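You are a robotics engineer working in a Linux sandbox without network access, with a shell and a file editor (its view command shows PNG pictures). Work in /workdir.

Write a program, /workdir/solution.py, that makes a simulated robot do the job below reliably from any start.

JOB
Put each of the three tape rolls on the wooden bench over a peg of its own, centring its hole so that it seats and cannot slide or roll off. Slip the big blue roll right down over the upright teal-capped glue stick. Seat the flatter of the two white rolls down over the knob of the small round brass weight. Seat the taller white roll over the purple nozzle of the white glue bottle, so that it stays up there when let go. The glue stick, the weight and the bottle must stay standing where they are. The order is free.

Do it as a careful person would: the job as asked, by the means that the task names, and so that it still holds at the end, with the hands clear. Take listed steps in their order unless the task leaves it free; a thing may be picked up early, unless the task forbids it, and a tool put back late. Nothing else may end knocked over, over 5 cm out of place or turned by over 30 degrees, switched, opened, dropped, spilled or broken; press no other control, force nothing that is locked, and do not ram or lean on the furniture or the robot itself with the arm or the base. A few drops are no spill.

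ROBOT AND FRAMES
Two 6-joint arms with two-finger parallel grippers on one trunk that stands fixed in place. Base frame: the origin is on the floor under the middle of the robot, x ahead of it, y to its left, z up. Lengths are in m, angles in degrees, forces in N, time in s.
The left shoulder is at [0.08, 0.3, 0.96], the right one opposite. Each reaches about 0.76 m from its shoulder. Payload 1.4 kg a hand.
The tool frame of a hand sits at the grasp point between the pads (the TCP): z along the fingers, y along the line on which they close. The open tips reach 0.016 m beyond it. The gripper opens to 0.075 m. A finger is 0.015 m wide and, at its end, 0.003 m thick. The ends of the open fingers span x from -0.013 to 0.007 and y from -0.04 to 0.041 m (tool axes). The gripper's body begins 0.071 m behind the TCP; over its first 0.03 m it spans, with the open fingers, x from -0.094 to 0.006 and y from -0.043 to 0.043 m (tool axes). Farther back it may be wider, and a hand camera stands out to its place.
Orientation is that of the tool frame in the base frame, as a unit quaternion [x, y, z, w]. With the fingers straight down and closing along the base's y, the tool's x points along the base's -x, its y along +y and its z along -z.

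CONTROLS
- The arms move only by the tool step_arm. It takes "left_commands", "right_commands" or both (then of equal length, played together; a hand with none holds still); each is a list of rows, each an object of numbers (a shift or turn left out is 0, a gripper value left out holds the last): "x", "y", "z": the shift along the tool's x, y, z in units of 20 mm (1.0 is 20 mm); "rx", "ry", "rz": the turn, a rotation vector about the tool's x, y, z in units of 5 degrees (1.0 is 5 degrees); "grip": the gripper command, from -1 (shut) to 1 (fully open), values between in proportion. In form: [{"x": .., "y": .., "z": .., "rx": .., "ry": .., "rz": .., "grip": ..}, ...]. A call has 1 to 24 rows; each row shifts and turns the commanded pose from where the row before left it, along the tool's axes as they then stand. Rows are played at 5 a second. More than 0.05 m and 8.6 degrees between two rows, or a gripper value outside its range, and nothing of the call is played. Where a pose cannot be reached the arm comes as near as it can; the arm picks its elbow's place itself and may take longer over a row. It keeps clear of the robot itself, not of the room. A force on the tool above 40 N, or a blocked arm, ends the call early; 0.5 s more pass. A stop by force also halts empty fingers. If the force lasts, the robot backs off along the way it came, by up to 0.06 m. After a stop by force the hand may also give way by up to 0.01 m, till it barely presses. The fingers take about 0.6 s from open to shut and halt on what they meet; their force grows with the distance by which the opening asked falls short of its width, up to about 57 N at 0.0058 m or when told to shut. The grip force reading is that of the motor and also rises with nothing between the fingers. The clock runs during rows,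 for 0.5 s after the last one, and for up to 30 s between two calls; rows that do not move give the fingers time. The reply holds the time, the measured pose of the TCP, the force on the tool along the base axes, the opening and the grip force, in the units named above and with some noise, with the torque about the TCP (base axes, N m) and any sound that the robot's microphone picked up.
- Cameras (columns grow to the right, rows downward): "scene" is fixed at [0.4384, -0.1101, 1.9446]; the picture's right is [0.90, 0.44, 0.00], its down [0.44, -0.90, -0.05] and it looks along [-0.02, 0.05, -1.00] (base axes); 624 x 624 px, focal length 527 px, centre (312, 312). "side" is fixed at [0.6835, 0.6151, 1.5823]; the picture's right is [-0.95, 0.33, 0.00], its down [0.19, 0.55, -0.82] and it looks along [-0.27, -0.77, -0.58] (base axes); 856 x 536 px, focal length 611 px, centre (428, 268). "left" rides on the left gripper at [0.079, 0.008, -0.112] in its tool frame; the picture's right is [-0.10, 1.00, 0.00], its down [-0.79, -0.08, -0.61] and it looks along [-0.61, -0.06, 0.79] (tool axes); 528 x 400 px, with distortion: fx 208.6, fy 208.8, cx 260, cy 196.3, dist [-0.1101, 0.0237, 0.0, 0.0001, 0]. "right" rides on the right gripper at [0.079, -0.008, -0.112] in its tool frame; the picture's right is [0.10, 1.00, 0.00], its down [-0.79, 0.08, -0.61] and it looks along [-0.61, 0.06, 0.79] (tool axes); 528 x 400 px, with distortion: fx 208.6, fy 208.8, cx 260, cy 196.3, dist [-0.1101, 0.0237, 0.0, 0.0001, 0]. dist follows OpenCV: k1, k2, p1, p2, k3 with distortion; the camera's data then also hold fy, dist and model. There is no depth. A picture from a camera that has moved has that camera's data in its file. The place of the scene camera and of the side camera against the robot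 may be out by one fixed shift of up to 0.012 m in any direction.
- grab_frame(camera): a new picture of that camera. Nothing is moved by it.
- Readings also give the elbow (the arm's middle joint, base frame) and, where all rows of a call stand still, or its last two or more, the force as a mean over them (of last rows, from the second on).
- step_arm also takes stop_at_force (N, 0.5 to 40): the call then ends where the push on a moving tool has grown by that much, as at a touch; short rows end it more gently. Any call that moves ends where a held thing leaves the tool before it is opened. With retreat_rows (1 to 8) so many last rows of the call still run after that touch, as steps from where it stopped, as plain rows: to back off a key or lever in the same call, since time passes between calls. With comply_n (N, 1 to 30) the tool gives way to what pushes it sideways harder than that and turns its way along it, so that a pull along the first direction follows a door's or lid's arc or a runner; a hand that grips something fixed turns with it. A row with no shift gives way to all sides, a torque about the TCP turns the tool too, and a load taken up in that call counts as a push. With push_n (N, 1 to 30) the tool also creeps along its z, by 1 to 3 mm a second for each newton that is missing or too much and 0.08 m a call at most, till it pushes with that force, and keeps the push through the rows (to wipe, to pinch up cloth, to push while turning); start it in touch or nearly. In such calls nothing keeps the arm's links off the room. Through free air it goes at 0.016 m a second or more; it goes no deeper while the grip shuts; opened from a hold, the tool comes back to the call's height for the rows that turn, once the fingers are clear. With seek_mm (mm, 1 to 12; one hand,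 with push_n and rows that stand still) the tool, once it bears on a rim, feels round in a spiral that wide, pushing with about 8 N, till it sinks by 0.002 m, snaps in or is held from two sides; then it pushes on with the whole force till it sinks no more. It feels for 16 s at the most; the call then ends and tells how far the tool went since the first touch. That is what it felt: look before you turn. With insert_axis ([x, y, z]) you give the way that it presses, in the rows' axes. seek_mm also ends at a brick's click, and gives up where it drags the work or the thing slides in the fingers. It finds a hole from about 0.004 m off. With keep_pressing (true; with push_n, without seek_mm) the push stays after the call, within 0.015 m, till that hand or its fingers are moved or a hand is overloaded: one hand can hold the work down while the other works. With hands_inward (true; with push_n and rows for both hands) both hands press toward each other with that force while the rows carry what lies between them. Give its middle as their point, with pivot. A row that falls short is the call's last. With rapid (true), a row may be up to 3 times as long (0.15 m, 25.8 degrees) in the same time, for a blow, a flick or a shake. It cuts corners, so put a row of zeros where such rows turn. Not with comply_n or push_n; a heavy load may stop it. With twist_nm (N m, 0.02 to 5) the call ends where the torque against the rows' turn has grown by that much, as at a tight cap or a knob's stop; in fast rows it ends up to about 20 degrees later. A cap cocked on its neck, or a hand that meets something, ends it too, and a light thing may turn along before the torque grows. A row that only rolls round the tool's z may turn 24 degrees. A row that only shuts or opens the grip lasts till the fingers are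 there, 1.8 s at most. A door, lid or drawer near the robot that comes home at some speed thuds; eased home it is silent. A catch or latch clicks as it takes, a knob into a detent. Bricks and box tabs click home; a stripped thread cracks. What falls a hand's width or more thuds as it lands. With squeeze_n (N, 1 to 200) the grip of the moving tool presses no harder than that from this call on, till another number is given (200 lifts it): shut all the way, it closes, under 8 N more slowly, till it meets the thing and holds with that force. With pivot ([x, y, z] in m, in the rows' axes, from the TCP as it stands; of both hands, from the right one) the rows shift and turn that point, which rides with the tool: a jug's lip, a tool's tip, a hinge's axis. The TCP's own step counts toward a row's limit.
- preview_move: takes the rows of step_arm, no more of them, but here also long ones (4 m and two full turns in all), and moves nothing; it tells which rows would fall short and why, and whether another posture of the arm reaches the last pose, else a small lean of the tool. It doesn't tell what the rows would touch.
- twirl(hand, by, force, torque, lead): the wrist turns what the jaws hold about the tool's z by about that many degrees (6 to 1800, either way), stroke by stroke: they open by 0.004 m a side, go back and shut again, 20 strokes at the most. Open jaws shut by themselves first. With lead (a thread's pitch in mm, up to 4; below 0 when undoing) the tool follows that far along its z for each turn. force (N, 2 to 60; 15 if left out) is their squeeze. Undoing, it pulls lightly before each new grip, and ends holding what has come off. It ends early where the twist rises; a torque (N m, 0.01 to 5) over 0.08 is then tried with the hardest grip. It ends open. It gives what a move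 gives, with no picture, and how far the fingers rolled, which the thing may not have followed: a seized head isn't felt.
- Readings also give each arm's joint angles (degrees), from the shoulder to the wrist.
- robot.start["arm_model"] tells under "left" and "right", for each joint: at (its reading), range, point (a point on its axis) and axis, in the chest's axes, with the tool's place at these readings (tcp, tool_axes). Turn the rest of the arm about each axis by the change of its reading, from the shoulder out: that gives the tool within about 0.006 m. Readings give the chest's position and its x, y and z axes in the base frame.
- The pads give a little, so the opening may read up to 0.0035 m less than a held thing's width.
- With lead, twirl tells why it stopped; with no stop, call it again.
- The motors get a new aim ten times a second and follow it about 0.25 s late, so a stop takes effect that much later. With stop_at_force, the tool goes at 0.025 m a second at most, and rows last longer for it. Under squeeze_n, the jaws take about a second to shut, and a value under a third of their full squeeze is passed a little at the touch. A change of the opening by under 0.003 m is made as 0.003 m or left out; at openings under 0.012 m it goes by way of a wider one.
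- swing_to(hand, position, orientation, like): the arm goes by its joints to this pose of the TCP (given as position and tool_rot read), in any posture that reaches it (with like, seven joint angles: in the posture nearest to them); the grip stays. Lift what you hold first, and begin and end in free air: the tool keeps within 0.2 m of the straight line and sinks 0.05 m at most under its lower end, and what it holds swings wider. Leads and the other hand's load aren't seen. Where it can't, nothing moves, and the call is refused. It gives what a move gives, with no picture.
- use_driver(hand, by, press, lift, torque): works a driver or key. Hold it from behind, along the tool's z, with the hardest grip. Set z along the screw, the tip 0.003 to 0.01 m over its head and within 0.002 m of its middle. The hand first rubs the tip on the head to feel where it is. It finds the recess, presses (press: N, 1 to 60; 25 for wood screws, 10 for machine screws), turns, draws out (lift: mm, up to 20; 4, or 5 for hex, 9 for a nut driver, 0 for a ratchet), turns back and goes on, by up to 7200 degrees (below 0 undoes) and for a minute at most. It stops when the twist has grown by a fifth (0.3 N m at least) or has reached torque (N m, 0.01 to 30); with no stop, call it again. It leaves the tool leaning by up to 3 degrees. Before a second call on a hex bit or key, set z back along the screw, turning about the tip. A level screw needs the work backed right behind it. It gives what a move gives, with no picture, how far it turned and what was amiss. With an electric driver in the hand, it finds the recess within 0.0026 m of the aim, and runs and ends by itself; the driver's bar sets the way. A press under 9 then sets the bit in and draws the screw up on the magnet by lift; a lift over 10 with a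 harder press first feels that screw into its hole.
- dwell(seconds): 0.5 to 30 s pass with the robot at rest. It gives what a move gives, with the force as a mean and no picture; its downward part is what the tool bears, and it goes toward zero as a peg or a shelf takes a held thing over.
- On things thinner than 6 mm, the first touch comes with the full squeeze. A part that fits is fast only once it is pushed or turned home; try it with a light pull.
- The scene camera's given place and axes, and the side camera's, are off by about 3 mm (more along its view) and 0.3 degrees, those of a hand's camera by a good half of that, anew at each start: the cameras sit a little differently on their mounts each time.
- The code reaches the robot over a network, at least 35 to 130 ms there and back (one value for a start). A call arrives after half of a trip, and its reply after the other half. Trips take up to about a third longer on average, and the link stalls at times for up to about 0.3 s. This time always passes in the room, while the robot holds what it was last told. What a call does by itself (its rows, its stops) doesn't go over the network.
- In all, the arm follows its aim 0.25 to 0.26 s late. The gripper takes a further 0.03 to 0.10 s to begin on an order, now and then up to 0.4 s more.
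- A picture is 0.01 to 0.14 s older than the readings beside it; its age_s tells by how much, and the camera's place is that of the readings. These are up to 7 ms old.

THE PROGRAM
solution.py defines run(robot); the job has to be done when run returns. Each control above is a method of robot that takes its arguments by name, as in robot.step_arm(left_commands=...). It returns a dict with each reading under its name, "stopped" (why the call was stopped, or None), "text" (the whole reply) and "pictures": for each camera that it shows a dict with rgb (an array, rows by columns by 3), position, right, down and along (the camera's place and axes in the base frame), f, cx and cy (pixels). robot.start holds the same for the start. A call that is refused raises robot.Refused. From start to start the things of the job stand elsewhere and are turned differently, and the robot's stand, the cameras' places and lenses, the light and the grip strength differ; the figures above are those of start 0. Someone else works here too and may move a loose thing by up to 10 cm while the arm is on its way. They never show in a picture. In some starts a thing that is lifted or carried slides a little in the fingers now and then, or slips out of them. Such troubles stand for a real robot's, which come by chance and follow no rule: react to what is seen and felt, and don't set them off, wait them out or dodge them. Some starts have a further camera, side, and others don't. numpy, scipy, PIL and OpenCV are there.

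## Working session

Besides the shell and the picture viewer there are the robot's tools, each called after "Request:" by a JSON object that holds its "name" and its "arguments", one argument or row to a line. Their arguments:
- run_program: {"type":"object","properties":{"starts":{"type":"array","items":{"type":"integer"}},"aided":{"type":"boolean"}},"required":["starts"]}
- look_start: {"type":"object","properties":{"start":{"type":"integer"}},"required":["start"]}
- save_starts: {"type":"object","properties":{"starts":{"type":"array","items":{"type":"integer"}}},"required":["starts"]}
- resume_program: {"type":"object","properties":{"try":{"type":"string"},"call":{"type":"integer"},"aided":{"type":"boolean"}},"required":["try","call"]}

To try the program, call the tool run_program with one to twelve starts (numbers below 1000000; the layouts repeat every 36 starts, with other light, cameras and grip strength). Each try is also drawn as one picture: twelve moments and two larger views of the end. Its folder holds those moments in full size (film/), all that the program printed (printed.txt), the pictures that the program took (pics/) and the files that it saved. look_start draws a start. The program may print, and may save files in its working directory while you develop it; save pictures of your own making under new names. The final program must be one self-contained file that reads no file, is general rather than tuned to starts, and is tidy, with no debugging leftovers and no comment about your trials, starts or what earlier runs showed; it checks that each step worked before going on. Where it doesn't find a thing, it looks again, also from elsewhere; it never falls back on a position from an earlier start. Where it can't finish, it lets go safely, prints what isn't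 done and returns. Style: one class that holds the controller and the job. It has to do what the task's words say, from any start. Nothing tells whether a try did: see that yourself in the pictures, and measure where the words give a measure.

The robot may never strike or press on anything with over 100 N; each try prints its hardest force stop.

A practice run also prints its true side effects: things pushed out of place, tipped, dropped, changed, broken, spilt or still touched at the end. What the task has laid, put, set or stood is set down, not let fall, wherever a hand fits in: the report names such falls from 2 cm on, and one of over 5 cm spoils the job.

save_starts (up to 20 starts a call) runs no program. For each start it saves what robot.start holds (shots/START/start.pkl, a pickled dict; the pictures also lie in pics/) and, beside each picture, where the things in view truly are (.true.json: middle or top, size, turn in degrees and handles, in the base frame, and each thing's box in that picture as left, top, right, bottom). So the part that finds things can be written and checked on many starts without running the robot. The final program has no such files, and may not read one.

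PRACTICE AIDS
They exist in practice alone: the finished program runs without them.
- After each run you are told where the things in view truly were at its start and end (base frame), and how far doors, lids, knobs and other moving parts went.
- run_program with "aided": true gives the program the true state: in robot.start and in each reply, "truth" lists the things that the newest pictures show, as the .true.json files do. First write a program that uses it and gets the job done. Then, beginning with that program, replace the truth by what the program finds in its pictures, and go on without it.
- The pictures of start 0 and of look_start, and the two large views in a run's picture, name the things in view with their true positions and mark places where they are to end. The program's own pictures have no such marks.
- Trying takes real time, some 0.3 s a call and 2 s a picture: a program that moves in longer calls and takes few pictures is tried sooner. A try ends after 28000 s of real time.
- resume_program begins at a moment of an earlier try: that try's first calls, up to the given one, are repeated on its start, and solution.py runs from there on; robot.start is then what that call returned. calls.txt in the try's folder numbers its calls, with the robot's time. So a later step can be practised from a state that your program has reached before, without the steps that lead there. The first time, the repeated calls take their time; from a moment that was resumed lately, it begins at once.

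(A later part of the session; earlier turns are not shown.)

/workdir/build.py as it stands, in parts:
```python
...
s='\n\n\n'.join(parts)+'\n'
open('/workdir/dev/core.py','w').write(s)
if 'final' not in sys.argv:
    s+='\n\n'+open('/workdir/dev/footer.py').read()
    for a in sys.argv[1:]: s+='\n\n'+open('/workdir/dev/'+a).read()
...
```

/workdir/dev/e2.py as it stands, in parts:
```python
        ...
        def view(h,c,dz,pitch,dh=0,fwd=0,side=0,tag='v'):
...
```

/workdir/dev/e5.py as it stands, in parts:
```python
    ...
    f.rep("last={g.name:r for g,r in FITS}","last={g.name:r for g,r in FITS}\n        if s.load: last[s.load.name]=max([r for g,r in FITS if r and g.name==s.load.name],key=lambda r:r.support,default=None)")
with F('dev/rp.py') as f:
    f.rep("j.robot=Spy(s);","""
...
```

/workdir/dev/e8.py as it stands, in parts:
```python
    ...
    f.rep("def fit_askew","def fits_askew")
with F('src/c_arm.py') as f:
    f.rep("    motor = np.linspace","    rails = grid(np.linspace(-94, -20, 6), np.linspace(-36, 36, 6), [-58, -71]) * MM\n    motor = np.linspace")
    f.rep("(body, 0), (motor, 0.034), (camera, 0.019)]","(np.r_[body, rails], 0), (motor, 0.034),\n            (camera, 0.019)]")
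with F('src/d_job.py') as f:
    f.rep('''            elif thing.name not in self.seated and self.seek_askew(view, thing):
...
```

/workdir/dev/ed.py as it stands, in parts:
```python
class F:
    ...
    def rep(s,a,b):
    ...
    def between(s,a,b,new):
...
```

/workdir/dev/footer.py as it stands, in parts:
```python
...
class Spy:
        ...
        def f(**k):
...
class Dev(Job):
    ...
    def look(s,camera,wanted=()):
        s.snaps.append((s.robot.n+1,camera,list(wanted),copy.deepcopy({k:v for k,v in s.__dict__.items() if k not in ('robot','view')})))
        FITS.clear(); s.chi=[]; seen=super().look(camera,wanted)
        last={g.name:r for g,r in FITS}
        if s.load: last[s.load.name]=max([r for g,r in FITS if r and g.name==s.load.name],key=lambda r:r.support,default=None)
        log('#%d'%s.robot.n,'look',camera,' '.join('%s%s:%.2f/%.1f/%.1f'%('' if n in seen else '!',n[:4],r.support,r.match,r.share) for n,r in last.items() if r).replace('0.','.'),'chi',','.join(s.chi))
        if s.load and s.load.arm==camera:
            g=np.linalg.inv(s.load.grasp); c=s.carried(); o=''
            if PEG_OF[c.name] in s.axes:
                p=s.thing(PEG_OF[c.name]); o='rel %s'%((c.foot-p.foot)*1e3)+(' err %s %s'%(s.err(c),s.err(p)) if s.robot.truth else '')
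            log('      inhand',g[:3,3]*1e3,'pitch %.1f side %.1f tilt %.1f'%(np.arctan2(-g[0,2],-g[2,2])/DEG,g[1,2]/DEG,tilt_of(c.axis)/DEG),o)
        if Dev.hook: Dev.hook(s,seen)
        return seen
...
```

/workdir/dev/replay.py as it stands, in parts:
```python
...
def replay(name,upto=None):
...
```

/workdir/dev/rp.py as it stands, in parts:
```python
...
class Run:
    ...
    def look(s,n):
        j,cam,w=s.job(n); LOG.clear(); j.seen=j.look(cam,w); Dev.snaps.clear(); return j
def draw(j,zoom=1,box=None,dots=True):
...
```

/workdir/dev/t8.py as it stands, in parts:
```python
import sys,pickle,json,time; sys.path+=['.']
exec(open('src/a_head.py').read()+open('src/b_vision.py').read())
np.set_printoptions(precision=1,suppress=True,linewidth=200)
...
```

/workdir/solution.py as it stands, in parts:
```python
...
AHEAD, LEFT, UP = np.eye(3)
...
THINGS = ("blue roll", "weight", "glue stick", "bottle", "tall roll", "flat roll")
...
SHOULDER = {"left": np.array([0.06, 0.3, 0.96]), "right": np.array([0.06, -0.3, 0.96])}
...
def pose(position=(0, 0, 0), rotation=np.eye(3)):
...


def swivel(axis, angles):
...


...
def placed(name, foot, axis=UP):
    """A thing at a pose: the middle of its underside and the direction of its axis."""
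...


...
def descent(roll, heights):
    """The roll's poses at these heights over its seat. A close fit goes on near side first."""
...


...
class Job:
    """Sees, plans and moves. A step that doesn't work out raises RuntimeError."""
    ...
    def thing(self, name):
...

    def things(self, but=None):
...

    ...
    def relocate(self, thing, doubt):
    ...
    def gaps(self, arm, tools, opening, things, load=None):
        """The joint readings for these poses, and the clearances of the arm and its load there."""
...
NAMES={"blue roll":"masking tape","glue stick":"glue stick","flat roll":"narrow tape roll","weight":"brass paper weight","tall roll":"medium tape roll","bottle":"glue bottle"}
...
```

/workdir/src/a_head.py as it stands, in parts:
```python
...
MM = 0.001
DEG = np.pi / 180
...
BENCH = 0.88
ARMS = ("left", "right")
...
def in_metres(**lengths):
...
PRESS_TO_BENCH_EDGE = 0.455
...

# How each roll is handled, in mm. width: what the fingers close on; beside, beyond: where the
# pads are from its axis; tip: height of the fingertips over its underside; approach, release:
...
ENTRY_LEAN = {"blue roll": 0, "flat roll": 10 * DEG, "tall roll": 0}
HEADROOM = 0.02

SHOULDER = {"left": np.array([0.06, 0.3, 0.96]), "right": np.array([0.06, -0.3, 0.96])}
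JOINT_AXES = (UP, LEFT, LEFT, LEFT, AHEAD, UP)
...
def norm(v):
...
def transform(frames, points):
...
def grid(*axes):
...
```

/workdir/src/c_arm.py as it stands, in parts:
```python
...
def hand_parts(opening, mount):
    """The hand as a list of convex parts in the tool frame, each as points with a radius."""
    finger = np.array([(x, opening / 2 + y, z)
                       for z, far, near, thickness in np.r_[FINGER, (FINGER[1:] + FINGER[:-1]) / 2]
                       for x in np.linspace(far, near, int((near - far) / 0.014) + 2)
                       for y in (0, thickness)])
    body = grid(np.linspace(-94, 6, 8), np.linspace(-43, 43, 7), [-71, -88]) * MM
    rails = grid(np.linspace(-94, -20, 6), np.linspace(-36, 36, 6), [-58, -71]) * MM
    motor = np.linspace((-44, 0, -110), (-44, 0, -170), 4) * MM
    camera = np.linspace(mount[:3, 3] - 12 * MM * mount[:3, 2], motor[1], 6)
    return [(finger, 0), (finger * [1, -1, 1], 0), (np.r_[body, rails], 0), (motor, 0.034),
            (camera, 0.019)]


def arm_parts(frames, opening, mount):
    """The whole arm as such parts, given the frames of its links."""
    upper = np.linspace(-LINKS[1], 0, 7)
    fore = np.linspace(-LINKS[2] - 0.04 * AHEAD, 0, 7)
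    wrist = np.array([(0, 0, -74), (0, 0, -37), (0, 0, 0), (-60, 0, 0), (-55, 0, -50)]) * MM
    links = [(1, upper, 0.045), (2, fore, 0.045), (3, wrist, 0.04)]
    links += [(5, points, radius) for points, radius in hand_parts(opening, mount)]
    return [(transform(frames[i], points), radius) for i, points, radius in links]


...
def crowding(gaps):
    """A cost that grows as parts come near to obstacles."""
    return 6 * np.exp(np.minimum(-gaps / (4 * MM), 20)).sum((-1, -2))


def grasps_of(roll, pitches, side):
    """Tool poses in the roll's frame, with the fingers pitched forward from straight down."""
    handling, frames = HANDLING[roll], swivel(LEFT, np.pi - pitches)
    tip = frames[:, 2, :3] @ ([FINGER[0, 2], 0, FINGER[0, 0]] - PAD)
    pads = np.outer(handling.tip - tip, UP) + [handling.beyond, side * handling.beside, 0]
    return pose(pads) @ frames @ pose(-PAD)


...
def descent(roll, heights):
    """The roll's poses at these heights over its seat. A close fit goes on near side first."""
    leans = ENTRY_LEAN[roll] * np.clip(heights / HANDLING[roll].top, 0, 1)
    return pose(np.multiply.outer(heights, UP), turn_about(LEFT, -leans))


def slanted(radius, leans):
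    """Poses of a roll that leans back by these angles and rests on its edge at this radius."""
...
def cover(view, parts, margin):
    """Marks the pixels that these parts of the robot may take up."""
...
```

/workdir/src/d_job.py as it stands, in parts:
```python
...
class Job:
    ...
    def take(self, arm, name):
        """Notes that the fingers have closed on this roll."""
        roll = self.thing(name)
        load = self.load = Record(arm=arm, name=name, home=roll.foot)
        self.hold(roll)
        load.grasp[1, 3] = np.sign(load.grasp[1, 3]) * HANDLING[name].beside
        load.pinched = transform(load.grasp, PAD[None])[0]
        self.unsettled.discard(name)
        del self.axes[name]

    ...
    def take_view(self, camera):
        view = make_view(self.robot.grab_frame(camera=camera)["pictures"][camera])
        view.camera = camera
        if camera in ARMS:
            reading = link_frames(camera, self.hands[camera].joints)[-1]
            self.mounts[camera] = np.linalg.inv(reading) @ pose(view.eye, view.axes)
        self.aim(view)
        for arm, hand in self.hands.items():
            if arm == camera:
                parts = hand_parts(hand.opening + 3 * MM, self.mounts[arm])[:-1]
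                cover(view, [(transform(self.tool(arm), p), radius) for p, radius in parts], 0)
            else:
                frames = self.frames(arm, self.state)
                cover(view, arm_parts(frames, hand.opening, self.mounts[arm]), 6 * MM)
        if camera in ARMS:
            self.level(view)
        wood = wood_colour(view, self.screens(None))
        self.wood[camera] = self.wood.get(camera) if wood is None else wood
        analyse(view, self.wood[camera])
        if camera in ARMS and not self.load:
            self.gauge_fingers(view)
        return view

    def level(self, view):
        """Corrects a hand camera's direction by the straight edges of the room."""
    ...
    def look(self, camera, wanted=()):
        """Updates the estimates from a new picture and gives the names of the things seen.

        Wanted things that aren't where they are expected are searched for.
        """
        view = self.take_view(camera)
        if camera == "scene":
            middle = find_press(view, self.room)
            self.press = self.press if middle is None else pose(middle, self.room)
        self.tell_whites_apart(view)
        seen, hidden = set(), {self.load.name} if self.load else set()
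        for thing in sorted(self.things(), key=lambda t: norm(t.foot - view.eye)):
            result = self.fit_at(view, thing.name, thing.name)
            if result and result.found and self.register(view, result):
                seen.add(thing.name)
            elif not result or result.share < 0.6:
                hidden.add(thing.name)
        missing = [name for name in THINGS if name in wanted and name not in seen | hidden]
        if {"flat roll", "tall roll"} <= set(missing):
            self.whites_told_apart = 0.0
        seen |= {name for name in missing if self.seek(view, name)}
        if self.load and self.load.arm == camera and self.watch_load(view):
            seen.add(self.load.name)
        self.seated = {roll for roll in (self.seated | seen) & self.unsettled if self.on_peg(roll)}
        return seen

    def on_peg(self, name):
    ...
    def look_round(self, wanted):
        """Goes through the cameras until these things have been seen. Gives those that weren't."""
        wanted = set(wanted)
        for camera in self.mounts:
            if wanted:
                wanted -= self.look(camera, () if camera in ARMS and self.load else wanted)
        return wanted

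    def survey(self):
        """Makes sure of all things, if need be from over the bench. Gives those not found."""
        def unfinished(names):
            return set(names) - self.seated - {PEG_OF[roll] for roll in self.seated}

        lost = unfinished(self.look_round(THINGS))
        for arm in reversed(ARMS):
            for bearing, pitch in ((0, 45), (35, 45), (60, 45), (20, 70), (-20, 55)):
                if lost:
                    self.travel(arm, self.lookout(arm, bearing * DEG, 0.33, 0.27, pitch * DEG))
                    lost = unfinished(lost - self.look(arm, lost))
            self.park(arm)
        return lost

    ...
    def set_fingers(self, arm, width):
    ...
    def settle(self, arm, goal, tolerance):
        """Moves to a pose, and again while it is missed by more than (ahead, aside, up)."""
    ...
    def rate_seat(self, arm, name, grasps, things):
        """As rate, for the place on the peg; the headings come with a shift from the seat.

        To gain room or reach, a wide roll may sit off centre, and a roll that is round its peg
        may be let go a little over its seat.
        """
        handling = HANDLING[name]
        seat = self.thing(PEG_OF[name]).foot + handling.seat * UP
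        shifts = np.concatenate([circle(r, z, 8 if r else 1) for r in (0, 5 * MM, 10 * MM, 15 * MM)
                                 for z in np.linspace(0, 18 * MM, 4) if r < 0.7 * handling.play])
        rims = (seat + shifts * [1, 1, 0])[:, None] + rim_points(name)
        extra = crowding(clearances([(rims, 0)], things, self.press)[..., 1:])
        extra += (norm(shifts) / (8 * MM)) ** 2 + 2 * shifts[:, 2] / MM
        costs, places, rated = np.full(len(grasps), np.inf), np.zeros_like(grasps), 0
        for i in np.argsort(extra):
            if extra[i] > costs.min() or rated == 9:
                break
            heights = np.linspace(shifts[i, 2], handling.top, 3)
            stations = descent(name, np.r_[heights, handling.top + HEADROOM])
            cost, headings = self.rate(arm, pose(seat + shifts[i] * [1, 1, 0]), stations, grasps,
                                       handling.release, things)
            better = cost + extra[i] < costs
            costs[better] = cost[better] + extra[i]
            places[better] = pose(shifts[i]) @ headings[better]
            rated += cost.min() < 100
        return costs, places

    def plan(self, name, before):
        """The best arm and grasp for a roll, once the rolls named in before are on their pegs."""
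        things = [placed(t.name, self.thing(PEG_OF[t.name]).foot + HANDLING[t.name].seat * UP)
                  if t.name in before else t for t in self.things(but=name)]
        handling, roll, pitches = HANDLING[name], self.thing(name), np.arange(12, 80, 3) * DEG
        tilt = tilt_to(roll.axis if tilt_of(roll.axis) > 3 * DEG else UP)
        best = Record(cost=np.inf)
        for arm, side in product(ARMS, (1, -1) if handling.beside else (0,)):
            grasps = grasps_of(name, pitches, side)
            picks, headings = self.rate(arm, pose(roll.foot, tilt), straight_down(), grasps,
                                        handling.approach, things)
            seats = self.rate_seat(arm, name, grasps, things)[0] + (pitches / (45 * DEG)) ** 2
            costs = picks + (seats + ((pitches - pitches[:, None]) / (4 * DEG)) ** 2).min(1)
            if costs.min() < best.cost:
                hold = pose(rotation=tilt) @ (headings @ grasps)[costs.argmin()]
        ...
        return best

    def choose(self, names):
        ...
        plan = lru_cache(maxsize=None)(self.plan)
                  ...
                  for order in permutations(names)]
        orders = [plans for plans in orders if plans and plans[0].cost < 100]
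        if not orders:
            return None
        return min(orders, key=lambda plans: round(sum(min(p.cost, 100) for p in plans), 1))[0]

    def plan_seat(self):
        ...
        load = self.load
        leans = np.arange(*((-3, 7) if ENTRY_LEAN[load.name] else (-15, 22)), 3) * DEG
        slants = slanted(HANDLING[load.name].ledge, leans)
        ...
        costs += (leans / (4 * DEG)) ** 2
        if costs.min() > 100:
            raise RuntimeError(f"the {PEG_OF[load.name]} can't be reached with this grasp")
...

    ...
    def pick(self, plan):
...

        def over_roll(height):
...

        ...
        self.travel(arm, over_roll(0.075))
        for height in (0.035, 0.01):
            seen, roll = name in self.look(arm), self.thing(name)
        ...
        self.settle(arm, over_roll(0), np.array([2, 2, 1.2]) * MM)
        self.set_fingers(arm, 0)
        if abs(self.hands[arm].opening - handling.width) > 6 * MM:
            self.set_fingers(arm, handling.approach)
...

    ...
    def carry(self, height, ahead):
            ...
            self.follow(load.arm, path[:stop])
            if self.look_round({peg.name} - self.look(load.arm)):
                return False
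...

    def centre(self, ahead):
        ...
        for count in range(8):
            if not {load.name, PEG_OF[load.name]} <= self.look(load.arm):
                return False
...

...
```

```bash
cd /workdir && cat > dev/e9.py <<'E'
import sys; sys.path+=['/workdir/dev']
from ed import *
with F('src/a_head.py') as f:
    f.between('# How each roll is handled','HEADROOM','''# How each roll is handled, in mm. width: what the fingers close on; tip: height of their tips
# over its underside; approach, release: the openings; seat: its height on the peg; top: how far
# the peg stands out over that; ledge: the radius that it rests on; play: its room round the peg.
HANDLING = {
    "blue roll": in_metres(width=19, tip=5, approach=42, release=27,
                           seat=0, top=97, ledge=56, play=25),
    "flat roll": in_metres(width=51, tip=2, approach=70, release=66,
                           seat=21, top=23.5, ledge=13, play=0.6),
    "tall roll": in_metres(width=48, tip=5, approach=70, release=66,
                           seat=150, top=25, ledge=14, play=5),
}
# Where the pads may pinch a roll, beyond and beside its axis: the blue one by its wall.
PINCHES = {"blue roll": np.array([(6, 47), (6, -47)]) * MM,
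           "flat roll": np.array([(0, 0), (-7, 0)]) * MM,
           "tall roll": np.zeros((1, 2))}
ENTRY_LEAN = {"blue roll": 0, "flat roll": 7 * DEG, "tall roll": 0}
LEAN_PER_HEIGHT = 0.13 * DEG / MM
''')
with F('src/c_arm.py') as f:
    f.between('    camera = np.linspace(mount','def arm_parts','''    bracket = np.linspace(mount[:3, 3] - 20 * MM * mount[:3, 2], motor[1], 9)
    camera = transform(mount, grid([-16, 0, 16], [-13, 13], [-27, -12, 3]) * MM)
    return [(finger, 0), (finger * [1, -1, 1], 0), (np.r_[body, rails], 0), (motor, 0.034),
            (bracket, 0.013), (camera, 0)]


''')
    f.rep('def grasps_of(roll, pitches, side)','def grasps_of(roll, pitches, pinch)')
    f.rep('[handling.beyond, side * handling.beside, 0]','[*pinch, 0]')
    f.rep('''    """The roll's poses at these heights over its seat. A close fit goes on near side first."""
    leans = ENTRY_LEAN[roll] * np.clip(heights / HANDLING[roll].top, 0, 1)
''','''    """The roll's poses at these heights over its seat.

    Higher up it leans back, which keeps it in reach, and a close fit goes on near side first.
    """
    leans = LEAN_PER_HEIGHT * heights + ENTRY_LEAN[roll] * np.clip(heights / HANDLING[roll].top, 0, 1)
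''')
with F('src/d_job.py') as f:
    f.rep('self.mounts[arm])[:-1]','self.mounts[arm])[:-2]')
    f.rep('''        if camera in ARMS:
            self.level(view)
''','''        if view.eye[2] < BENCH:
            front = grid([-PRESS_TO_BENCH_EDGE], np.linspace(-0.5, 0.7, 60), [-0.1, 0])
            cover(view, [(transform(self.press, front), 0)], 2 * MM)
        if camera in ARMS:
            self.level(view)
''')
    f.rep("np.sign(load.grasp[1, 3]) * HANDLING[name].beside","np.sign(load.grasp[1, 3]) * PINCHES[name][0, 1]")
    f.rep('''for arm, side in product(ARMS, (1, -1) if handling.beside else (0,)):
            grasps = grasps_of(name, pitches, side)''','''for pinch, arm in product(PINCHES[name], ARMS):
            shortfall = 2 * max(-pinch[0], 0) / MM
            if shortfall > best.cost:
                break
            grasps = grasps_of(name, pitches, pinch)''')
    f.rep("costs = picks + (seats +","costs = picks + shortfall + (seats +")
    f.rep("for r in (0, 5 * MM, 10 * MM, 15 * MM)","for r in (0, 6 * MM, 12 * MM, 17 * MM)")
E
python3 dev/e9.py; python3 build.py; export OMP_NUM_THREADS=1 OPENBLAS_NUM_THREADS=1; (python3 dev/t13.py $(seq 0 2 35) > /tmp/a.txt & python3 dev/t13.py $(seq 1 2 35) > /tmp/b.txt; wait); sort -n /tmp/a.txt /tmp/b.txt
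```

```text
0 f R c14 p39 e56 g34/28 | b R c11 p51 l3 o6 e60 g17/8 | t R c5 p39 e61 g44/39 10s
1 b L c11 p51 l3 o6 e99 g14/8 | f R c14 p30 e68 g31/28 | t R c7 p57 e41 g21/39 13s
2 b L c11 p51 l3 o6 e102 g14/8 | f R c14 p36 e56 g31/28 | t R c6 p48 e84 g22/39 16s
3 f R c18 p51 e45 g27/10 | b R c11 p51 l3 o6 e63 g15/8 | t R c5 p39 e59 g38/39 18s
4 f L c16 p33 e36 g38/15 | b L c12 p48 l3 o12 e101 g21/11 | t R c5 p45 e52 g44/39 19s
5 b L c11 p51 l3 o6 e58 g46/8 | f R c15 p48 e60 g31/24 | t R c5 p48 e57 g23/39 11s
6 t R c5 p42 e60 g37/39 | f R c15 p42 e50 g34/28 | b R c14 p51 l3 o12 e45 g28/10 16s
7 t R c6 p54 e47 g46/39 | f R c15 p45 e49 g26/14 | b L c11 p51 l3 o6 e89 g22/8 22s
8 f R c85 p60 l8 e19 g34/1 d18 | b L c36 p51 l6 o17 e27 g14/3 | t R c8 p75 e36 g28/39 24s
9 b L c11 p51 l3 o6 e62 g14/8 | f R c15 p48 e48 g20/28 | t R c6 p51 e41 g15/39 11s
10 b L c14 p42 l3 o17 e72 g49/12 | f L c14 p39 e52 g40/28 | t R c6 p51 e41 g15/39 12s
11 b L c12 p48 l3 o12 e60 g22/11 | t R c6 p54 e51 g34/39 | f R c15 p48 e50 g19/28 12s
12 f R c15 p48 e52 g20/16 | b L c11 p51 l3 o6 e83 g13/8 | t R c7 p60 e44 g21/39 16s
13 b L c11 p51 l3 o6 e102 g14/8 | f R c14 p39 e55 g23/28 | t R c5 p42 e57 g36/39 14s
14 f R c14 p30 e64 g29/28 | b R c11 p51 l3 o6 e77 g15/8 | t R c5 p42 e59 g37/39 20s
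15 b L c13 p48 l3 o12 e53 g22/10 | t R c6 p48 e61 g22/39 | f R c19 p51 e45 g24/13 12s
16 f R c14 p33 e57 g35/26 | b L c11 p51 l3 o6 e66 g14/8 | t R c5 p45 e51 g30/39 15s
17 f R c14 p36 e52 g34/28 | b L c11 p51 l3 o6 e68 g14/8 | t R c6 p51 e45 g15/39 17s
18 b L c11 p51 l3 o6 e90 g15/8 | f R c15 p42 e53 g32/28 | t R c7 p57 e40 g52/39 14s
19 b L c11 p51 l3 o6 e82 g14/8 | f L c22 p51 l3 e39 g11/8 | t R c6 p48 e45 g22/39 30s
20 f R c14 p39 e52 g42/28 | b L c11 p51 l3 o6 e114 g14/8 | t R c5 p36 e58 g54/39 20s
21 b L c11 p51 l3 o6 e89 g14/8 | f L c14 p27 e67 g42/20 | t L c6 p51 e48 g22/39 16s
22 f R c17 p57 e38 g48/15 | b L c11 p51 l3 o6 e90 g15/8 | t R c6 p48 e53 g22/39 16s
23 f R c17 p54 e37 g35/15 | b L c12 p48 l3 o12 e53 g22/10 | t R c5 p42 e57 g37/39 15s
24 f L c17 p54 e37 g44/12 | b L c11 p51 l3 o6 e106 g15/8 | t R c6 p51 e52 g27/39 15s
25 b L c11 p51 l3 o6 e96 g14/8 | f L c14 p33 e60 g32/28 | t R c6 p48 e60 g23/39 14s
26 b L c11 p51 l3 o6 e62 g40/8 | t R c5 p45 e53 g30/39 | f R c15 p48 e50 g19/28 11s
27 f R c15 p48 e52 g20/20 | b L c11 p48 l3 o6 e73 g22/8 | t R c6 p51 e43 g15/39 14s
28 b L c11 p51 l3 o6 e106 g14/8 | f R c14 p30 e78 g40/28 | t R c6 p51 e42 g15/39 15s
29 b L c11 p51 l3 o6 e67 g43/8 | t R c5 p42 e57 g37/39 | f R c15 p48 e49 g20/28 15s
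30 b L c11 p51 l3 o6 e56 g43/8 | f R c15 p42 e57 g36/28 | t R c7 p66 e41 g34/39 11s
31 b R c10 p60 l3 o6 e90 g26/13 | f R c14 p27 e65 g28/28 | t R c5 p36 e62 g42/39 16s
32 b L c11 p51 l3 o6 e94 g14/8 | f L c15 p45 e54 g26/26 | t R c5 p39 e60 g38/39 17s
33 b L c11 p51 l3 o6 e74 g35/8 | f L c14 p39 e54 g41/28 | t R c5 p42 e54 g32/39 19s
34 b L c11 p51 l3 o6 e87 g35/8 | f L c15 p51 e46 g27/26 | t R c6 p51 e45 g16/39 10s
35 b L c12 p48 l3 o12 e65 g21/11 | f R c15 p42 e50 g34/28 | t R c5 p42 e57 g27/39 17s
```

```bash
cd /workdir && cat > dev/t20.py <<'E'
import sys,pickle,json,time; sys.path+=['.']
from solution import *
class R: Refused=KeyError
s=8; r=R(); r.start=pickle.load(open(f'shots/{s}/start.pkl','rb'))
t={x['name']:np.array(x['centre']) for x in json.load(open(f'shots/{s}/pics/000_scene.true.json'))['things']}
j=Job(r)
for n in THINGS: j.relocate(placed(n,[*t[NAMES[n]][:2],BENCH]),[.001]*3)
j.press=pose(np.r_[t['light pad'][:2]+[.21,-.6],BENCH]); n='flat roll'; arm='right'; th=j.things(but=n)
seat=j.thing('weight').foot+.021*UP; o=seat-SHOULDER[arm]
for pinch in (0,-7):
  for p in (54,57,60):
    g=grasps_of(n,np.array([p*DEG]),(pinch*MM,0))[0]; hs=np.array([0,6,12,18,23.5,31,43.5])*MM
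    T=pose(seat)@swivel(UP,np.arctan2(o[1],o[0]))@descent(n,hs)@g; q,G=j.gaps(arm,T,.066,th)
    print(pinch,p,'elbow',q[:,2]/DEG,'cam',G[:,8,0]*1e3,'brk',G[0,7,0]*1e3,'other',G[:,:,1:].min((0,1))*1e3)
print([x.name for x in th])
E
python3 dev/t20.py | sed 's/  */ /g'
```

```text
0 54 elbow [9. 9. 9. 9. 9. 9. 9.] cam [13.8 14.2 14.6 14.8 15.1 20. 28.2] brk 15.232774284768448 other [ 32. 109.7 18.9 23. 49.4 51.1]
0 57 elbow [9. 9. 9. 9. 9. 9. 9.] cam [ 7.9 8.1 8.3 8.5 8.6 13.5 21.9] brk 9.643870122820875 other [ 45.1 107.6 15.4 19.6 50.5 45.6]
0 60 elbow [ 9. 9. 9. 9. 18.6 20.5 23.2] cam [ 1.6 1.7 1.8 1.8 0.7 5.4 13.2] brk 3.686931249055959 other [ 42.5 105.7 11.6 19.5 51.8 40.9]
-7 54 elbow [9. 9. 9. 9. 9. 9. 9.] cam [15.3 15.5 15.5 15.5 15.5 20.3 28.4] brk 16.740668243522506 other [ 32.3 110.3 19.4 23. 49.4 51.4]
-7 57 elbow [ 9. 9. 9. 9. 15.3 17.7 21. ] cam [ 9.3 9.3 9.2 9.1 8.2 12.8 20.3] brk 11.107396609947097 other [ 47.8 108.2 16.1 21.7 50.4 47. ]
-7 60 elbow [ 9. 9. 9. 19.4 26.5 27.9 30. ] cam [ 3. 2.8 2.6 1.1 -0.5 4. 11.7] brk 5.091817665664479 other [ 46.3 106.3 12.1 21.6 51.8 42.7]
['blue roll', 'weight', 'glue stick', 'bottle', 'tall roll']
```

```bash
cd /workdir && cat > dev/e10.py <<'E'
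import sys; sys.path+=['/workdir/dev']
from ed import *
with F('src/a_head.py') as f:
    f.rep('HEADROOM = 0.02\n','HEADROOM = 0.02\nCOST_LIMIT = 200\n')
with F('src/c_arm.py') as f:
    f.rep("    leans = LEAN_PER_HEIGHT * heights + ENTRY_LEAN[roll] * np.clip(heights / HANDLING[roll].top, 0, 1)\n",
          "    entering = np.clip(heights / (HANDLING[roll].top - 5 * MM), 0, 1)\n    leans = LEAN_PER_HEIGHT * heights + ENTRY_LEAN[roll] * entering\n")
    f.rep("    return 6 * np.exp(np.minimum(-gaps / (4 * MM), 20)).sum((-1, -2))","    costs = 6 * np.exp(-np.maximum(gaps, 0) / (4 * MM)) - 25 * np.minimum(gaps, 0) / MM\n    return costs.sum((-1, -2))")
with F('src/d_job.py') as f:
    f.rep("cost.min() < 100","cost.min() < COST_LIMIT"); f.rep("plans[0].cost < 100","plans[0].cost < COST_LIMIT"); f.rep("min(p.cost, 100)","min(p.cost, COST_LIMIT)"); f.rep("costs.min() > 100","costs.min() > COST_LIMIT")
    f.rep("leans = np.arange(*((-3, 7) if ENTRY_LEAN[load.name] else (-15, 22)), 3) * DEG","leans = (np.arange(-3, 7) if ENTRY_LEAN[load.name] else np.arange(-15, 22, 3)) * DEG")
    f.rep('''        """Updates the estimates from a new picture and gives the names of the things seen.

        Wanted things that aren't where they are expected are searched for.
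''','''        """Updates the estimates from a new picture. Tells which things are seen and which hidden.

        Wanted things that aren't where they are expected are searched for.
''')
    f.rep("        return seen\n","        return Record(seen=seen, hidden=hidden)\n")
    f.rep("and self.load else wanted)\n","and self.load else wanted).seen\n")
    f.rep("lost - self.look(arm, lost))","lost - self.look(arm, lost).seen)")
    f.rep("{peg.name} - self.look(load.arm))","{peg.name} - self.look(load.arm).seen)")
    f.rep("<= self.look(load.arm):","<= self.look(load.arm).seen:")
    f.between("        for height in (0.035, 0.01):","        self.set_fingers(arm, 0)\n",'''        for height in (0.035, 0.01, 0):
            sight, roll = self.look(arm, [name]), self.thing(name)
            if (name not in sight.seen | sight.hidden or norm(roll.foot - plan.roll.foot) > 0.015
                    or norm(roll.axis - plan.roll.axis) > 6 * DEG):
                raise RuntimeError(f"the {name} doesn't lie as it did")
            self.settle(arm, over_roll(height), np.array([2, 2, 1.2]) * MM + height / 2)
''')
with F('dev/footer.py') as f:
    f.rep("seen=super().look(camera,wanted)","sight=super().look(camera,wanted); seen=sight.seen"); f.rep("        return seen","        return sight")
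with F('dev/rp.py') as f: f.rep("j.seen=j.look(cam,w)","j.seen=j.look(cam,w).seen")
with F('dev/replay.py') as f: f.rep("seen=j.look(cam,w)","seen=j.look(cam,w).seen")
E
python3 dev/e10.py; python3 build.py; python3 dev/t13.py 8 19;  python3 dev/sh.py v 012_8 13 30 | cut -c1-150
```

```text
8 f R c84 p57 l10 e18 g39/3 d18 | b L c36 p51 l6 o17 e27 g14/3 | t R c8 p75 e36 g28/39 21s
19 b L c11 p51 l3 o6 e82 g14/8 | f L c22 p51 l2 e36 g11/8 | t R c6 p48 e45 g22/39 20s
#13 look right bott:.85/.8/.8 chi 0,1
#30 look right chi 7
```

Request:
{"name": "run_program", "arguments": {
  "starts": [8,44,80,29,30,31,32,33,34,35],
  "aided": true
}}

```text
start 8: the program ran to its end; ended at 176 s after 72 calls; force stops 0; side effects: none; picture: runs/014_start8/film.png
truly, at the start (base frame, m): masking tape middle [0.686, 0.238, 0.892], turned 136.0 degrees; glue stick middle [0.729, 0.054, 0.928], turned -180.0 degrees; narrow tape roll middle [0.552, -0.097, 0.886], turned -107.0 degrees; brass paper weight middle [0.743, -0.013, 0.902], turned 108.0 degrees; medium tape roll middle [0.542, -0.259, 0.892], turned 36.0 degrees; glue bottle middle [0.758, -0.222, 0.967], turned 125.0 degrees; light pad middle [0.71, 0.51, 0.888], turned -90.0 degrees; right press bench drawer middle [0.708, 0.133, 0.741], slid to 0.0 (shut 0.0, open 0.385); light pad key middle [0.62, 0.662, 0.897], slid to -0.0 (shut 0.0, open 0.002)
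truly, at the end (base frame, m): masking tape middle [0.709, 0.069, 0.892], turned 127.0 degrees; glue stick middle [0.727, 0.055, 0.928], turned -179.0 degrees; narrow tape roll middle [0.552, -0.097, 0.886], turned -107.0 degrees; brass paper weight middle [0.743, -0.013, 0.902], turned 108.0 degrees; medium tape roll middle [0.758, -0.223, 1.042], turned 58.0 degrees; glue bottle middle [0.758, -0.222, 0.967], turned 124.0 degrees
truly, parts that move: right press bench drawer slides from 0 (shut) to 385 (open) mm: 0 at the start, 0 to 0 on the way, 0 at the end; light pad key slides from 0 (shut) to 2 (open) mm: -0 at the start, -0 to -0 on the way, -0 at the end; screw press platen slides from 0 (shut) to 60 (open) mm: 0 at the start, 0 to 0 on the way, 0 at the end; screw press bar turns from 0 (shut) to 200 (open) degrees: 0 at the start, 0 to 0 on the way, 0 at the end
Not done: the flat roll is not on the weight.
calls 72 pics 26 t 175.1 real 284

start 44: the program ran to its end; ended at 214 s after 95 calls; force stops 0; side effects: none; picture: runs/014_start44/film.png
truly, at the start (base frame, m): masking tape middle [0.686, 0.238, 0.892], turned 136.0 degrees; glue stick middle [0.729, 0.054, 0.928], turned -180.0 degrees; narrow tape roll middle [0.552, -0.097, 0.886], turned -107.0 degrees; brass paper weight middle [0.743, -0.013, 0.902], turned 108.0 degrees; medium tape roll middle [0.542, -0.259, 0.892], turned 36.0 degrees; glue bottle middle [0.758, -0.222, 0.967], turned 125.0 degrees; light pad middle [0.71, 0.51, 0.888], turned -90.0 degrees; right press bench drawer middle [0.708, 0.133, 0.741], slid to 0.0 (shut 0.0, open 0.385); light pad key middle [0.62, 0.662, 0.897], slid to -0.0 (shut 0.0, open 0.002)
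truly, at the end (base frame, m): masking tape middle [0.707, 0.07, 0.892], turned 146.0 degrees; glue stick middle [0.727, 0.055, 0.928], turned 180.0 degrees; narrow tape roll middle [0.552, -0.097, 0.886], turned -107.0 degrees; brass paper weight middle [0.743, -0.013, 0.902], turned 108.0 degrees; medium tape roll middle [0.758, -0.222, 1.042], turned 57.0 degrees; glue bottle middle [0.758, -0.222, 0.967], turned 124.0 degrees
truly, parts that move: right press bench drawer slides from 0 (shut) to 385 (open) mm: 0 at the start, 0 to 0 on the way, 0 at the end; light pad key slides from 0 (shut) to 2 (open) mm: -0 at the start, -0 to -0 on the way, -0 at the end; screw press platen slides from 0 (shut) to 60 (open) mm: 0 at the start, 0 to 0 on the way, 0 at the end; screw press bar turns from 0 (shut) to 200 (open) degrees: 0 at the start, 0 to 0 on the way, 0 at the end
Setback: the blue roll has left the fingers.
  at call 25 seat
Not done: the flat roll is not on the weight.
calls 95 pics 31 t 213.8 real 329

start 80: the program ran to its end; ended at 169 s after 73 calls; force stops 0; side effects: none; picture: runs/014_start80/film.png
truly, at the start (base frame, m): masking tape middle [0.686, 0.238, 0.892], turned 136.0 degrees; glue stick middle [0.729, 0.054, 0.928], turned -180.0 degrees; narrow tape roll middle [0.552, -0.097, 0.886], turned -107.0 degrees; brass paper weight middle [0.743, -0.013, 0.902], turned 108.0 degrees; medium tape roll middle [0.542, -0.259, 0.892], turned 36.0 degrees; glue bottle middle [0.758, -0.222, 0.967], turned 125.0 degrees; light pad middle [0.71, 0.51, 0.888], turned -90.0 degrees; right press bench drawer middle [0.708, 0.133, 0.741], slid to 0.0 (shut 0.0, open 0.385); light pad key middle [0.62, 0.662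, 0.897], slid to -0.0 (shut 0.0, open 0.002)
truly, at the end (base frame, m): masking tape middle [0.709, 0.065, 0.892], turned 122.0 degrees; glue stick middle [0.728, 0.055, 0.928], turned -179.0 degrees; narrow tape roll middle [0.552, -0.097, 0.886], turned -107.0 degrees; brass paper weight middle [0.743, -0.013, 0.902], turned 108.0 degrees; medium tape roll middle [0.759, -0.221, 1.042], turned 58.0 degrees; glue bottle middle [0.758, -0.222, 0.967], turned 125.0 degrees
truly, parts that move: right press bench drawer slides from 0 (shut) to 385 (open) mm: 0 at the start, 0 to 0 on the way, 0 at the end; light pad key slides from 0 (shut) to 2 (open) mm: -0 at the start, -0 to -0 on the way, -0 at the end; screw press platen slides from 0 (shut) to 60 (open) mm: 0 at the start, 0 to 0 on the way, 0 at the end; screw press bar turns from 0 (shut) to 200 (open) degrees: 0 at the start, 0 to 0 on the way, 0 at the end
Not done: the flat roll is not on the weight.
calls 73 pics 28 t 167.9 real 285

start 29: the program ran to its end; ended at 216 s after 105 calls; force stops 0; side effects: none; picture: runs/014_start29/film.png
truly, at the start (base frame, m): masking tape middle [0.453, 0.189, 0.892], turned -74.0 degrees; glue stick middle [0.638, 0.121, 0.928], turned 38.0 degrees; narrow tape roll middle [0.459, 0.021, 0.886], turned -163.0 degrees; brass paper weight middle [0.646, -0.094, 0.902], turned 10.0 degrees; medium tape roll middle [0.551, -0.151, 0.892], turned 3.0 degrees; glue bottle middle [0.555, -0.276, 0.967], turned 57.0 degrees; light pad middle [0.61, 0.51, 0.888], turned -90.0 degrees; right press bench drawer middle [0.608, 0.133, 0.741], slid to 0.0 (shut 0.0, open 0.385)
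truly, at the end (base frame, m): masking tape middle [0.639, 0.127, 0.893], turned -75.0 degrees; glue stick middle [0.638, 0.121, 0.928], turned 38.0 degrees; narrow tape roll middle [0.645, -0.095, 0.907], turned 178.0 degrees; brass paper weight middle [0.645, -0.094, 0.902], turned 10.0 degrees; medium tape roll middle [0.558, -0.276, 1.042], turned -12.0 degrees; glue bottle middle [0.555, -0.276, 0.967], turned 57.0 degrees; light pad middle [0.61, 0.51, 0.888], turned -90.0 degrees
truly, parts that move: right press bench drawer slides from 0 (shut) to 385 (open) mm: 0 at the start, 0 to 0 on the way, 0 at the end; light pad key slides from 0 (shut) to 2 (open) mm: -0 at the start, -0 to -0 on the way, -0 at the end; screw press platen slides from 0 (shut) to 60 (open) mm: 0 at the start, 0 to 0 on the way, 0 at the end; screw press bar turns from 0 (shut) to 200 (open) degrees: 0 at the start, 0 to 0 on the way, 0 at the end
calls 105 pics 37 t 215.0 real 318

start 30: the program ran to its end; ended at 194 s after 100 calls; force stops 0; side effects: none; picture: runs/014_start30/film.png
truly, at the start (base frame, m): masking tape middle [0.555, 0.207, 0.892], turned -106.0 degrees; glue stick middle [0.652, 0.061, 0.928], turned 38.0 degrees; narrow tape roll middle [0.525, 0.002, 0.886], turned 171.0 degrees; brass paper weight middle [0.589, -0.074, 0.902], turned -62.0 degrees; medium tape roll middle [0.507, -0.128, 0.892], turned 36.0 degrees; glue bottle middle [0.718, -0.273, 0.967], turned 179.0 degrees; light pad middle [0.71, 0.51, 0.888], turned -90.0 degrees; right press bench drawer middle [0.708, 0.133, 0.741], slid to 0.0 (shut 0.0, open 0.385); light pad key middle [0.62, 0.662, 0.897], slid to -0.0 (shut 0.0, open 0.002)
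truly, at the end (base frame, m): masking tape middle [0.646, 0.056, 0.892], turned -118.0 degrees; glue stick middle [0.652, 0.061, 0.928], turned 38.0 degrees; narrow tape roll middle [0.587, -0.074, 0.907], turned 161.0 degrees; brass paper weight middle [0.589, -0.074, 0.902], turned -62.0 degrees; medium tape roll middle [0.722, -0.274, 1.042], turned 17.0 degrees; glue bottle middle [0.718, -0.273, 0.967], turned 179.0 degrees
truly, parts that move: right press bench drawer slides from 0 (shut) to 385 (open) mm: 0 at the start, 0 to 0 on the way, 0 at the end; light pad key slides from 0 (shut) to 2 (open) mm: -0 at the start, -0 to -0 on the way, -0 at the end; screw press platen slides from 0 (shut) to 60 (open) mm: 0 at the start, 0 to 0 on the way, 0 at the end; screw press bar turns from 0 (shut) to 200 (open) degrees: 0 at the start, 0 to 0 on the way, 0 at the end
calls 100 pics 36 t 193.5 real 263

start 31: the program ran to its end; ended at 187 s after 95 calls; force stops 0; side effects: none; picture: runs/014_start31/film.png
truly, at the start (base frame, m): masking tape middle [0.437, 0.197, 0.892], turned -85.0 degrees; glue stick middle [0.487, 0.032, 0.928], turned 135.0 degrees; narrow tape roll middle [0.42, -0.122, 0.886], turned -83.0 degrees; brass paper weight middle [0.517, -0.146, 0.902], turned 177.0 degrees; medium tape roll middle [0.409, -0.224, 0.892], turned 94.0 degrees; glue bottle middle [0.505, -0.334, 0.967], turned 150.0 degrees; light pad middle [0.61, 0.46, 0.888], turned -90.0 degrees; light pad key middle [0.52, 0.612, 0.897], slid to -0.0 (shut 0.0, open 0.002); right press bench drawer middle [0.608, 0.083, 0.741], slid to 0.0 (shut 0.0, open 0.385)
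truly, at the end (base frame, m): masking tape middle [0.478, 0.035, 0.892], turned -125.0 degrees; glue stick middle [0.487, 0.032, 0.928], turned 135.0 degrees; narrow tape roll middle [0.517, -0.146, 0.907], turned -91.0 degrees; brass paper weight middle [0.517, -0.146, 0.902], turned 177.0 degrees; medium tape roll middle [0.508, -0.334, 1.042], turned 78.0 degrees; glue bottle middle [0.505, -0.334, 0.967], turned 150.0 degrees; light pad middle [0.61, 0.46, 0.888], turned -90.0 degrees; light pad key middle [0.52, 0.612, 0.897], slid to -0.0 (shut 0.0, open 0.002)
truly, parts that move: light pad key slides from 0 (shut) to 2 (open) mm: -0 at the start, -0 to -0 on the way, -0 at the end; right press bench drawer slides from 0 (shut) to 385 (open) mm: 0 at the start, 0 to 0 on the way, 0 at the end; screw press platen slides from 0 (shut) to 60 (open) mm: 0 at the start, 0 to 0 on the way, 0 at the end; screw press bar turns from 0 (shut) to 200 (open) degrees: 0 at the start, 0 to 0 on the way, 0 at the end
calls 95 pics 38 t 185.3 real 269

start 32: the program ran to its end; ended at 207 s after 106 calls; force stops 0; side effects: none; picture: runs/014_start32/film.png
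truly, at the start (base frame, m): masking tape middle [0.485, 0.182, 0.892], turned 67.0 degrees; glue stick middle [0.52, 0.055, 0.928], turned -65.0 degrees; narrow tape roll middle [0.395, -0.102, 0.886], turned 176.0 degrees; brass paper weight middle [0.51, -0.092, 0.902], turned 149.0 degrees; medium tape roll middle [0.492, -0.304, 0.892], turned -24.0 degrees; glue bottle middle [0.514, -0.188, 0.967], turned 165.0 degrees; light pad middle [0.56, 0.46, 0.888], turned -90.0 degrees; right press bench drawer middle [0.558, 0.083, 0.741], slid to 0.0 (shut 0.0, open 0.385)
truly, at the end (base frame, m): masking tape middle [0.513, 0.051, 0.892], turned 55.0 degrees; glue stick middle [0.52, 0.055, 0.928], turned -65.0 degrees; narrow tape roll middle [0.511, -0.092, 0.907], turned -174.0 degrees; brass paper weight middle [0.509, -0.091, 0.902], turned 149.0 degrees; medium tape roll middle [0.516, -0.187, 1.042], turned -8.0 degrees; glue bottle middle [0.514, -0.188, 0.967], turned 165.0 degrees; light pad middle [0.56, 0.46, 0.888], turned -90.0 degrees
truly, parts that move: right press bench drawer slides from 0 (shut) to 385 (open) mm: 0 at the start, 0 to 0 on the way, 0 at the end; light pad key slides from 0 (shut) to 2 (open) mm: -0 at the start, -0 to -0 on the way, -0 at the end; screw press platen slides from 0 (shut) to 60 (open) mm: 0 at the start, 0 to 0 on the way, 0 at the end; screw press bar turns from 0 (shut) to 200 (open) degrees: 0 at the start, 0 to 0 on the way, 0 at the end
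calls 106 pics 36 t 206.6 real 278

start 33: the program ran to its end; ended at 197 s after 95 calls; force stops 0; side effects: none; picture: runs/014_start33/film.png
truly, at the start (base frame, m): masking tape middle [0.432, 0.236, 0.892], turned 13.0 degrees; glue stick middle [0.638, 0.21, 0.928], turned -31.0 degrees; narrow tape roll middle [0.463, 0.072, 0.886], turned -6.0 degrees; brass paper weight middle [0.579, 0.066, 0.902], turned 148.0 degrees; medium tape roll middle [0.509, -0.064, 0.892], turned 119.0 degrees; glue bottle middle [0.551, -0.192, 0.967], turned -156.0 degrees; right press bench drawer middle [0.608, 0.233, 0.741], slid to 0.0 (shut 0.0, open 0.385); light pad middle [0.61, 0.61, 0.888], turned -90.0 degrees
truly, at the end (base frame, m): masking tape middle [0.639, 0.216, 0.893], turned 24.0 degrees; glue stick middle [0.638, 0.21, 0.928], turned -31.0 degrees; narrow tape roll middle [0.58, 0.066, 0.907], turned 0.0 degrees; brass paper weight middle [0.579, 0.066, 0.902], turned 148.0 degrees; medium tape roll middle [0.554, -0.193, 1.042], turned 102.0 degrees; glue bottle middle [0.551, -0.192, 0.967], turned -156.0 degrees
truly, parts that move: right press bench drawer slides from 0 (shut) to 385 (open) mm: 0 at the start, 0 to 0 on the way, 0 at the end; screw press platen slides from 0 (shut) to 60 (open) mm: 0 at the start, 0 to 0 on the way, 0 at the end; screw press bar turns from 0 (shut) to 200 (open) degrees: 0 at the start, 0 to 0 on the way, 0 at the end
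calls 95 pics 35 t 196.2 real 304

start 34: the program ran to its end; ended at 215 s after 115 calls; force stops 0; side effects: none; picture: runs/014_start34/film.png
truly, at the start (base frame, m): masking tape middle [0.458, 0.195, 0.892], turned 126.0 degrees; glue stick middle [0.573, 0.117, 0.928], turned 23.0 degrees; narrow tape roll middle [0.459, 0.053, 0.886], turned -79.0 degrees; brass paper weight middle [0.59, -0.057, 0.902], turned -104.0 degrees; medium tape roll middle [0.486, -0.126, 0.892], turned 89.0 degrees; glue bottle middle [0.613, -0.138, 0.967], turned 161.0 degrees; light pad middle [0.61, 0.51, 0.888], turned -90.0 degrees; right press bench drawer middle [0.608, 0.133, 0.741], slid to 0.0 (shut 0.0, open 0.385)
truly, at the end (base frame, m): masking tape middle [0.571, 0.111, 0.892], turned 105.0 degrees; glue stick middle [0.573, 0.117, 0.928], turned 23.0 degrees; narrow tape roll middle [0.589, -0.055, 0.907], turned -88.0 degrees; brass paper weight middle [0.589, -0.056, 0.902], turned -104.0 degrees; medium tape roll middle [0.611, -0.14, 1.042], turned 92.0 degrees; glue bottle middle [0.613, -0.138, 0.967], turned 161.0 degrees; light pad middle [0.61, 0.51, 0.888], turned -90.0 degrees
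truly, parts that move: right press bench drawer slides from 0 (shut) to 385 (open) mm: 0 at the start, 0 to 0 on the way, 0 at the end; screw press platen slides from 0 (shut) to 60 (open) mm: 0 at the start, 0 to 0 on the way, 0 at the end; screw press bar turns from 0 (shut) to 200 (open) degrees: 0 at the start, 0 to 0 on the way, 0 at the end
calls 115 pics 38 t 214.6 real 305

start 35: the program ran to its end; ended at 198 s after 96 calls; force stops 0; side effects: none; picture: runs/014_start35/film.png
truly, at the start (base frame, m): masking tape middle [0.48, 0.34, 0.892], turned -127.0 degrees; glue stick middle [0.652, 0.128, 0.928], turned -17.0 degrees; narrow tape roll middle [0.468, 0.004, 0.886], turned -78.0 degrees; brass paper weight middle [0.569, -0.001, 0.902], turned -69.0 degrees; medium tape roll middle [0.452, -0.165, 0.892], turned -62.0 degrees; glue bottle middle [0.541, -0.181, 0.967], turned -25.0 degrees; light pad key middle [0.52, 0.762, 0.897], slid to -0.0 (shut 0.0, open 0.002); light pad middle [0.61, 0.61, 0.888], turned -90.0 degrees; heat press dial middle [0.455, 0.96, 0.92], turned to 0.0 degrees (shut 0.0, open 180.0); right press bench drawer middle [0.608, 0.233, 0.741], slid to 0.0 (shut 0.0, open 0.385)
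truly, at the end (base frame, m): masking tape middle [0.638, 0.126, 0.892], turned -159.0 degrees; glue stick middle [0.652, 0.128, 0.928], turned -17.0 degrees; narrow tape roll middle [0.569, 0.0, 0.907], turned -72.0 degrees; brass paper weight middle [0.569, -0.001, 0.902], turned -69.0 degrees; medium tape roll middle [0.541, -0.182, 1.042], turned -68.0 degrees; glue bottle middle [0.541, -0.181, 0.967], turned -24.0 degrees
truly, parts that move: light pad key slides from 0 (shut) to 2 (open) mm: -0 at the start, -0 to -0 on the way, -0 at the end; heat press dial turns from 0 (shut) to 180 (open) degrees: 0 at the start, 0 to 0 on the way, 0 at the end; right press bench drawer slides from 0 (shut) to 385 (open) mm: 0 at the start, 0 to 0 on the way, 0 at the end; screw press platen slides from 0 (shut) to 60 (open) mm: 0 at the start, 0 to 0 on the way, 0 at the end; screw press bar turns from 0 (shut) to 200 (open) degrees: 0 at the start, 0 to 0 on the way, 0 at the end
calls 96 pics 36 t 196.8 real 300
```

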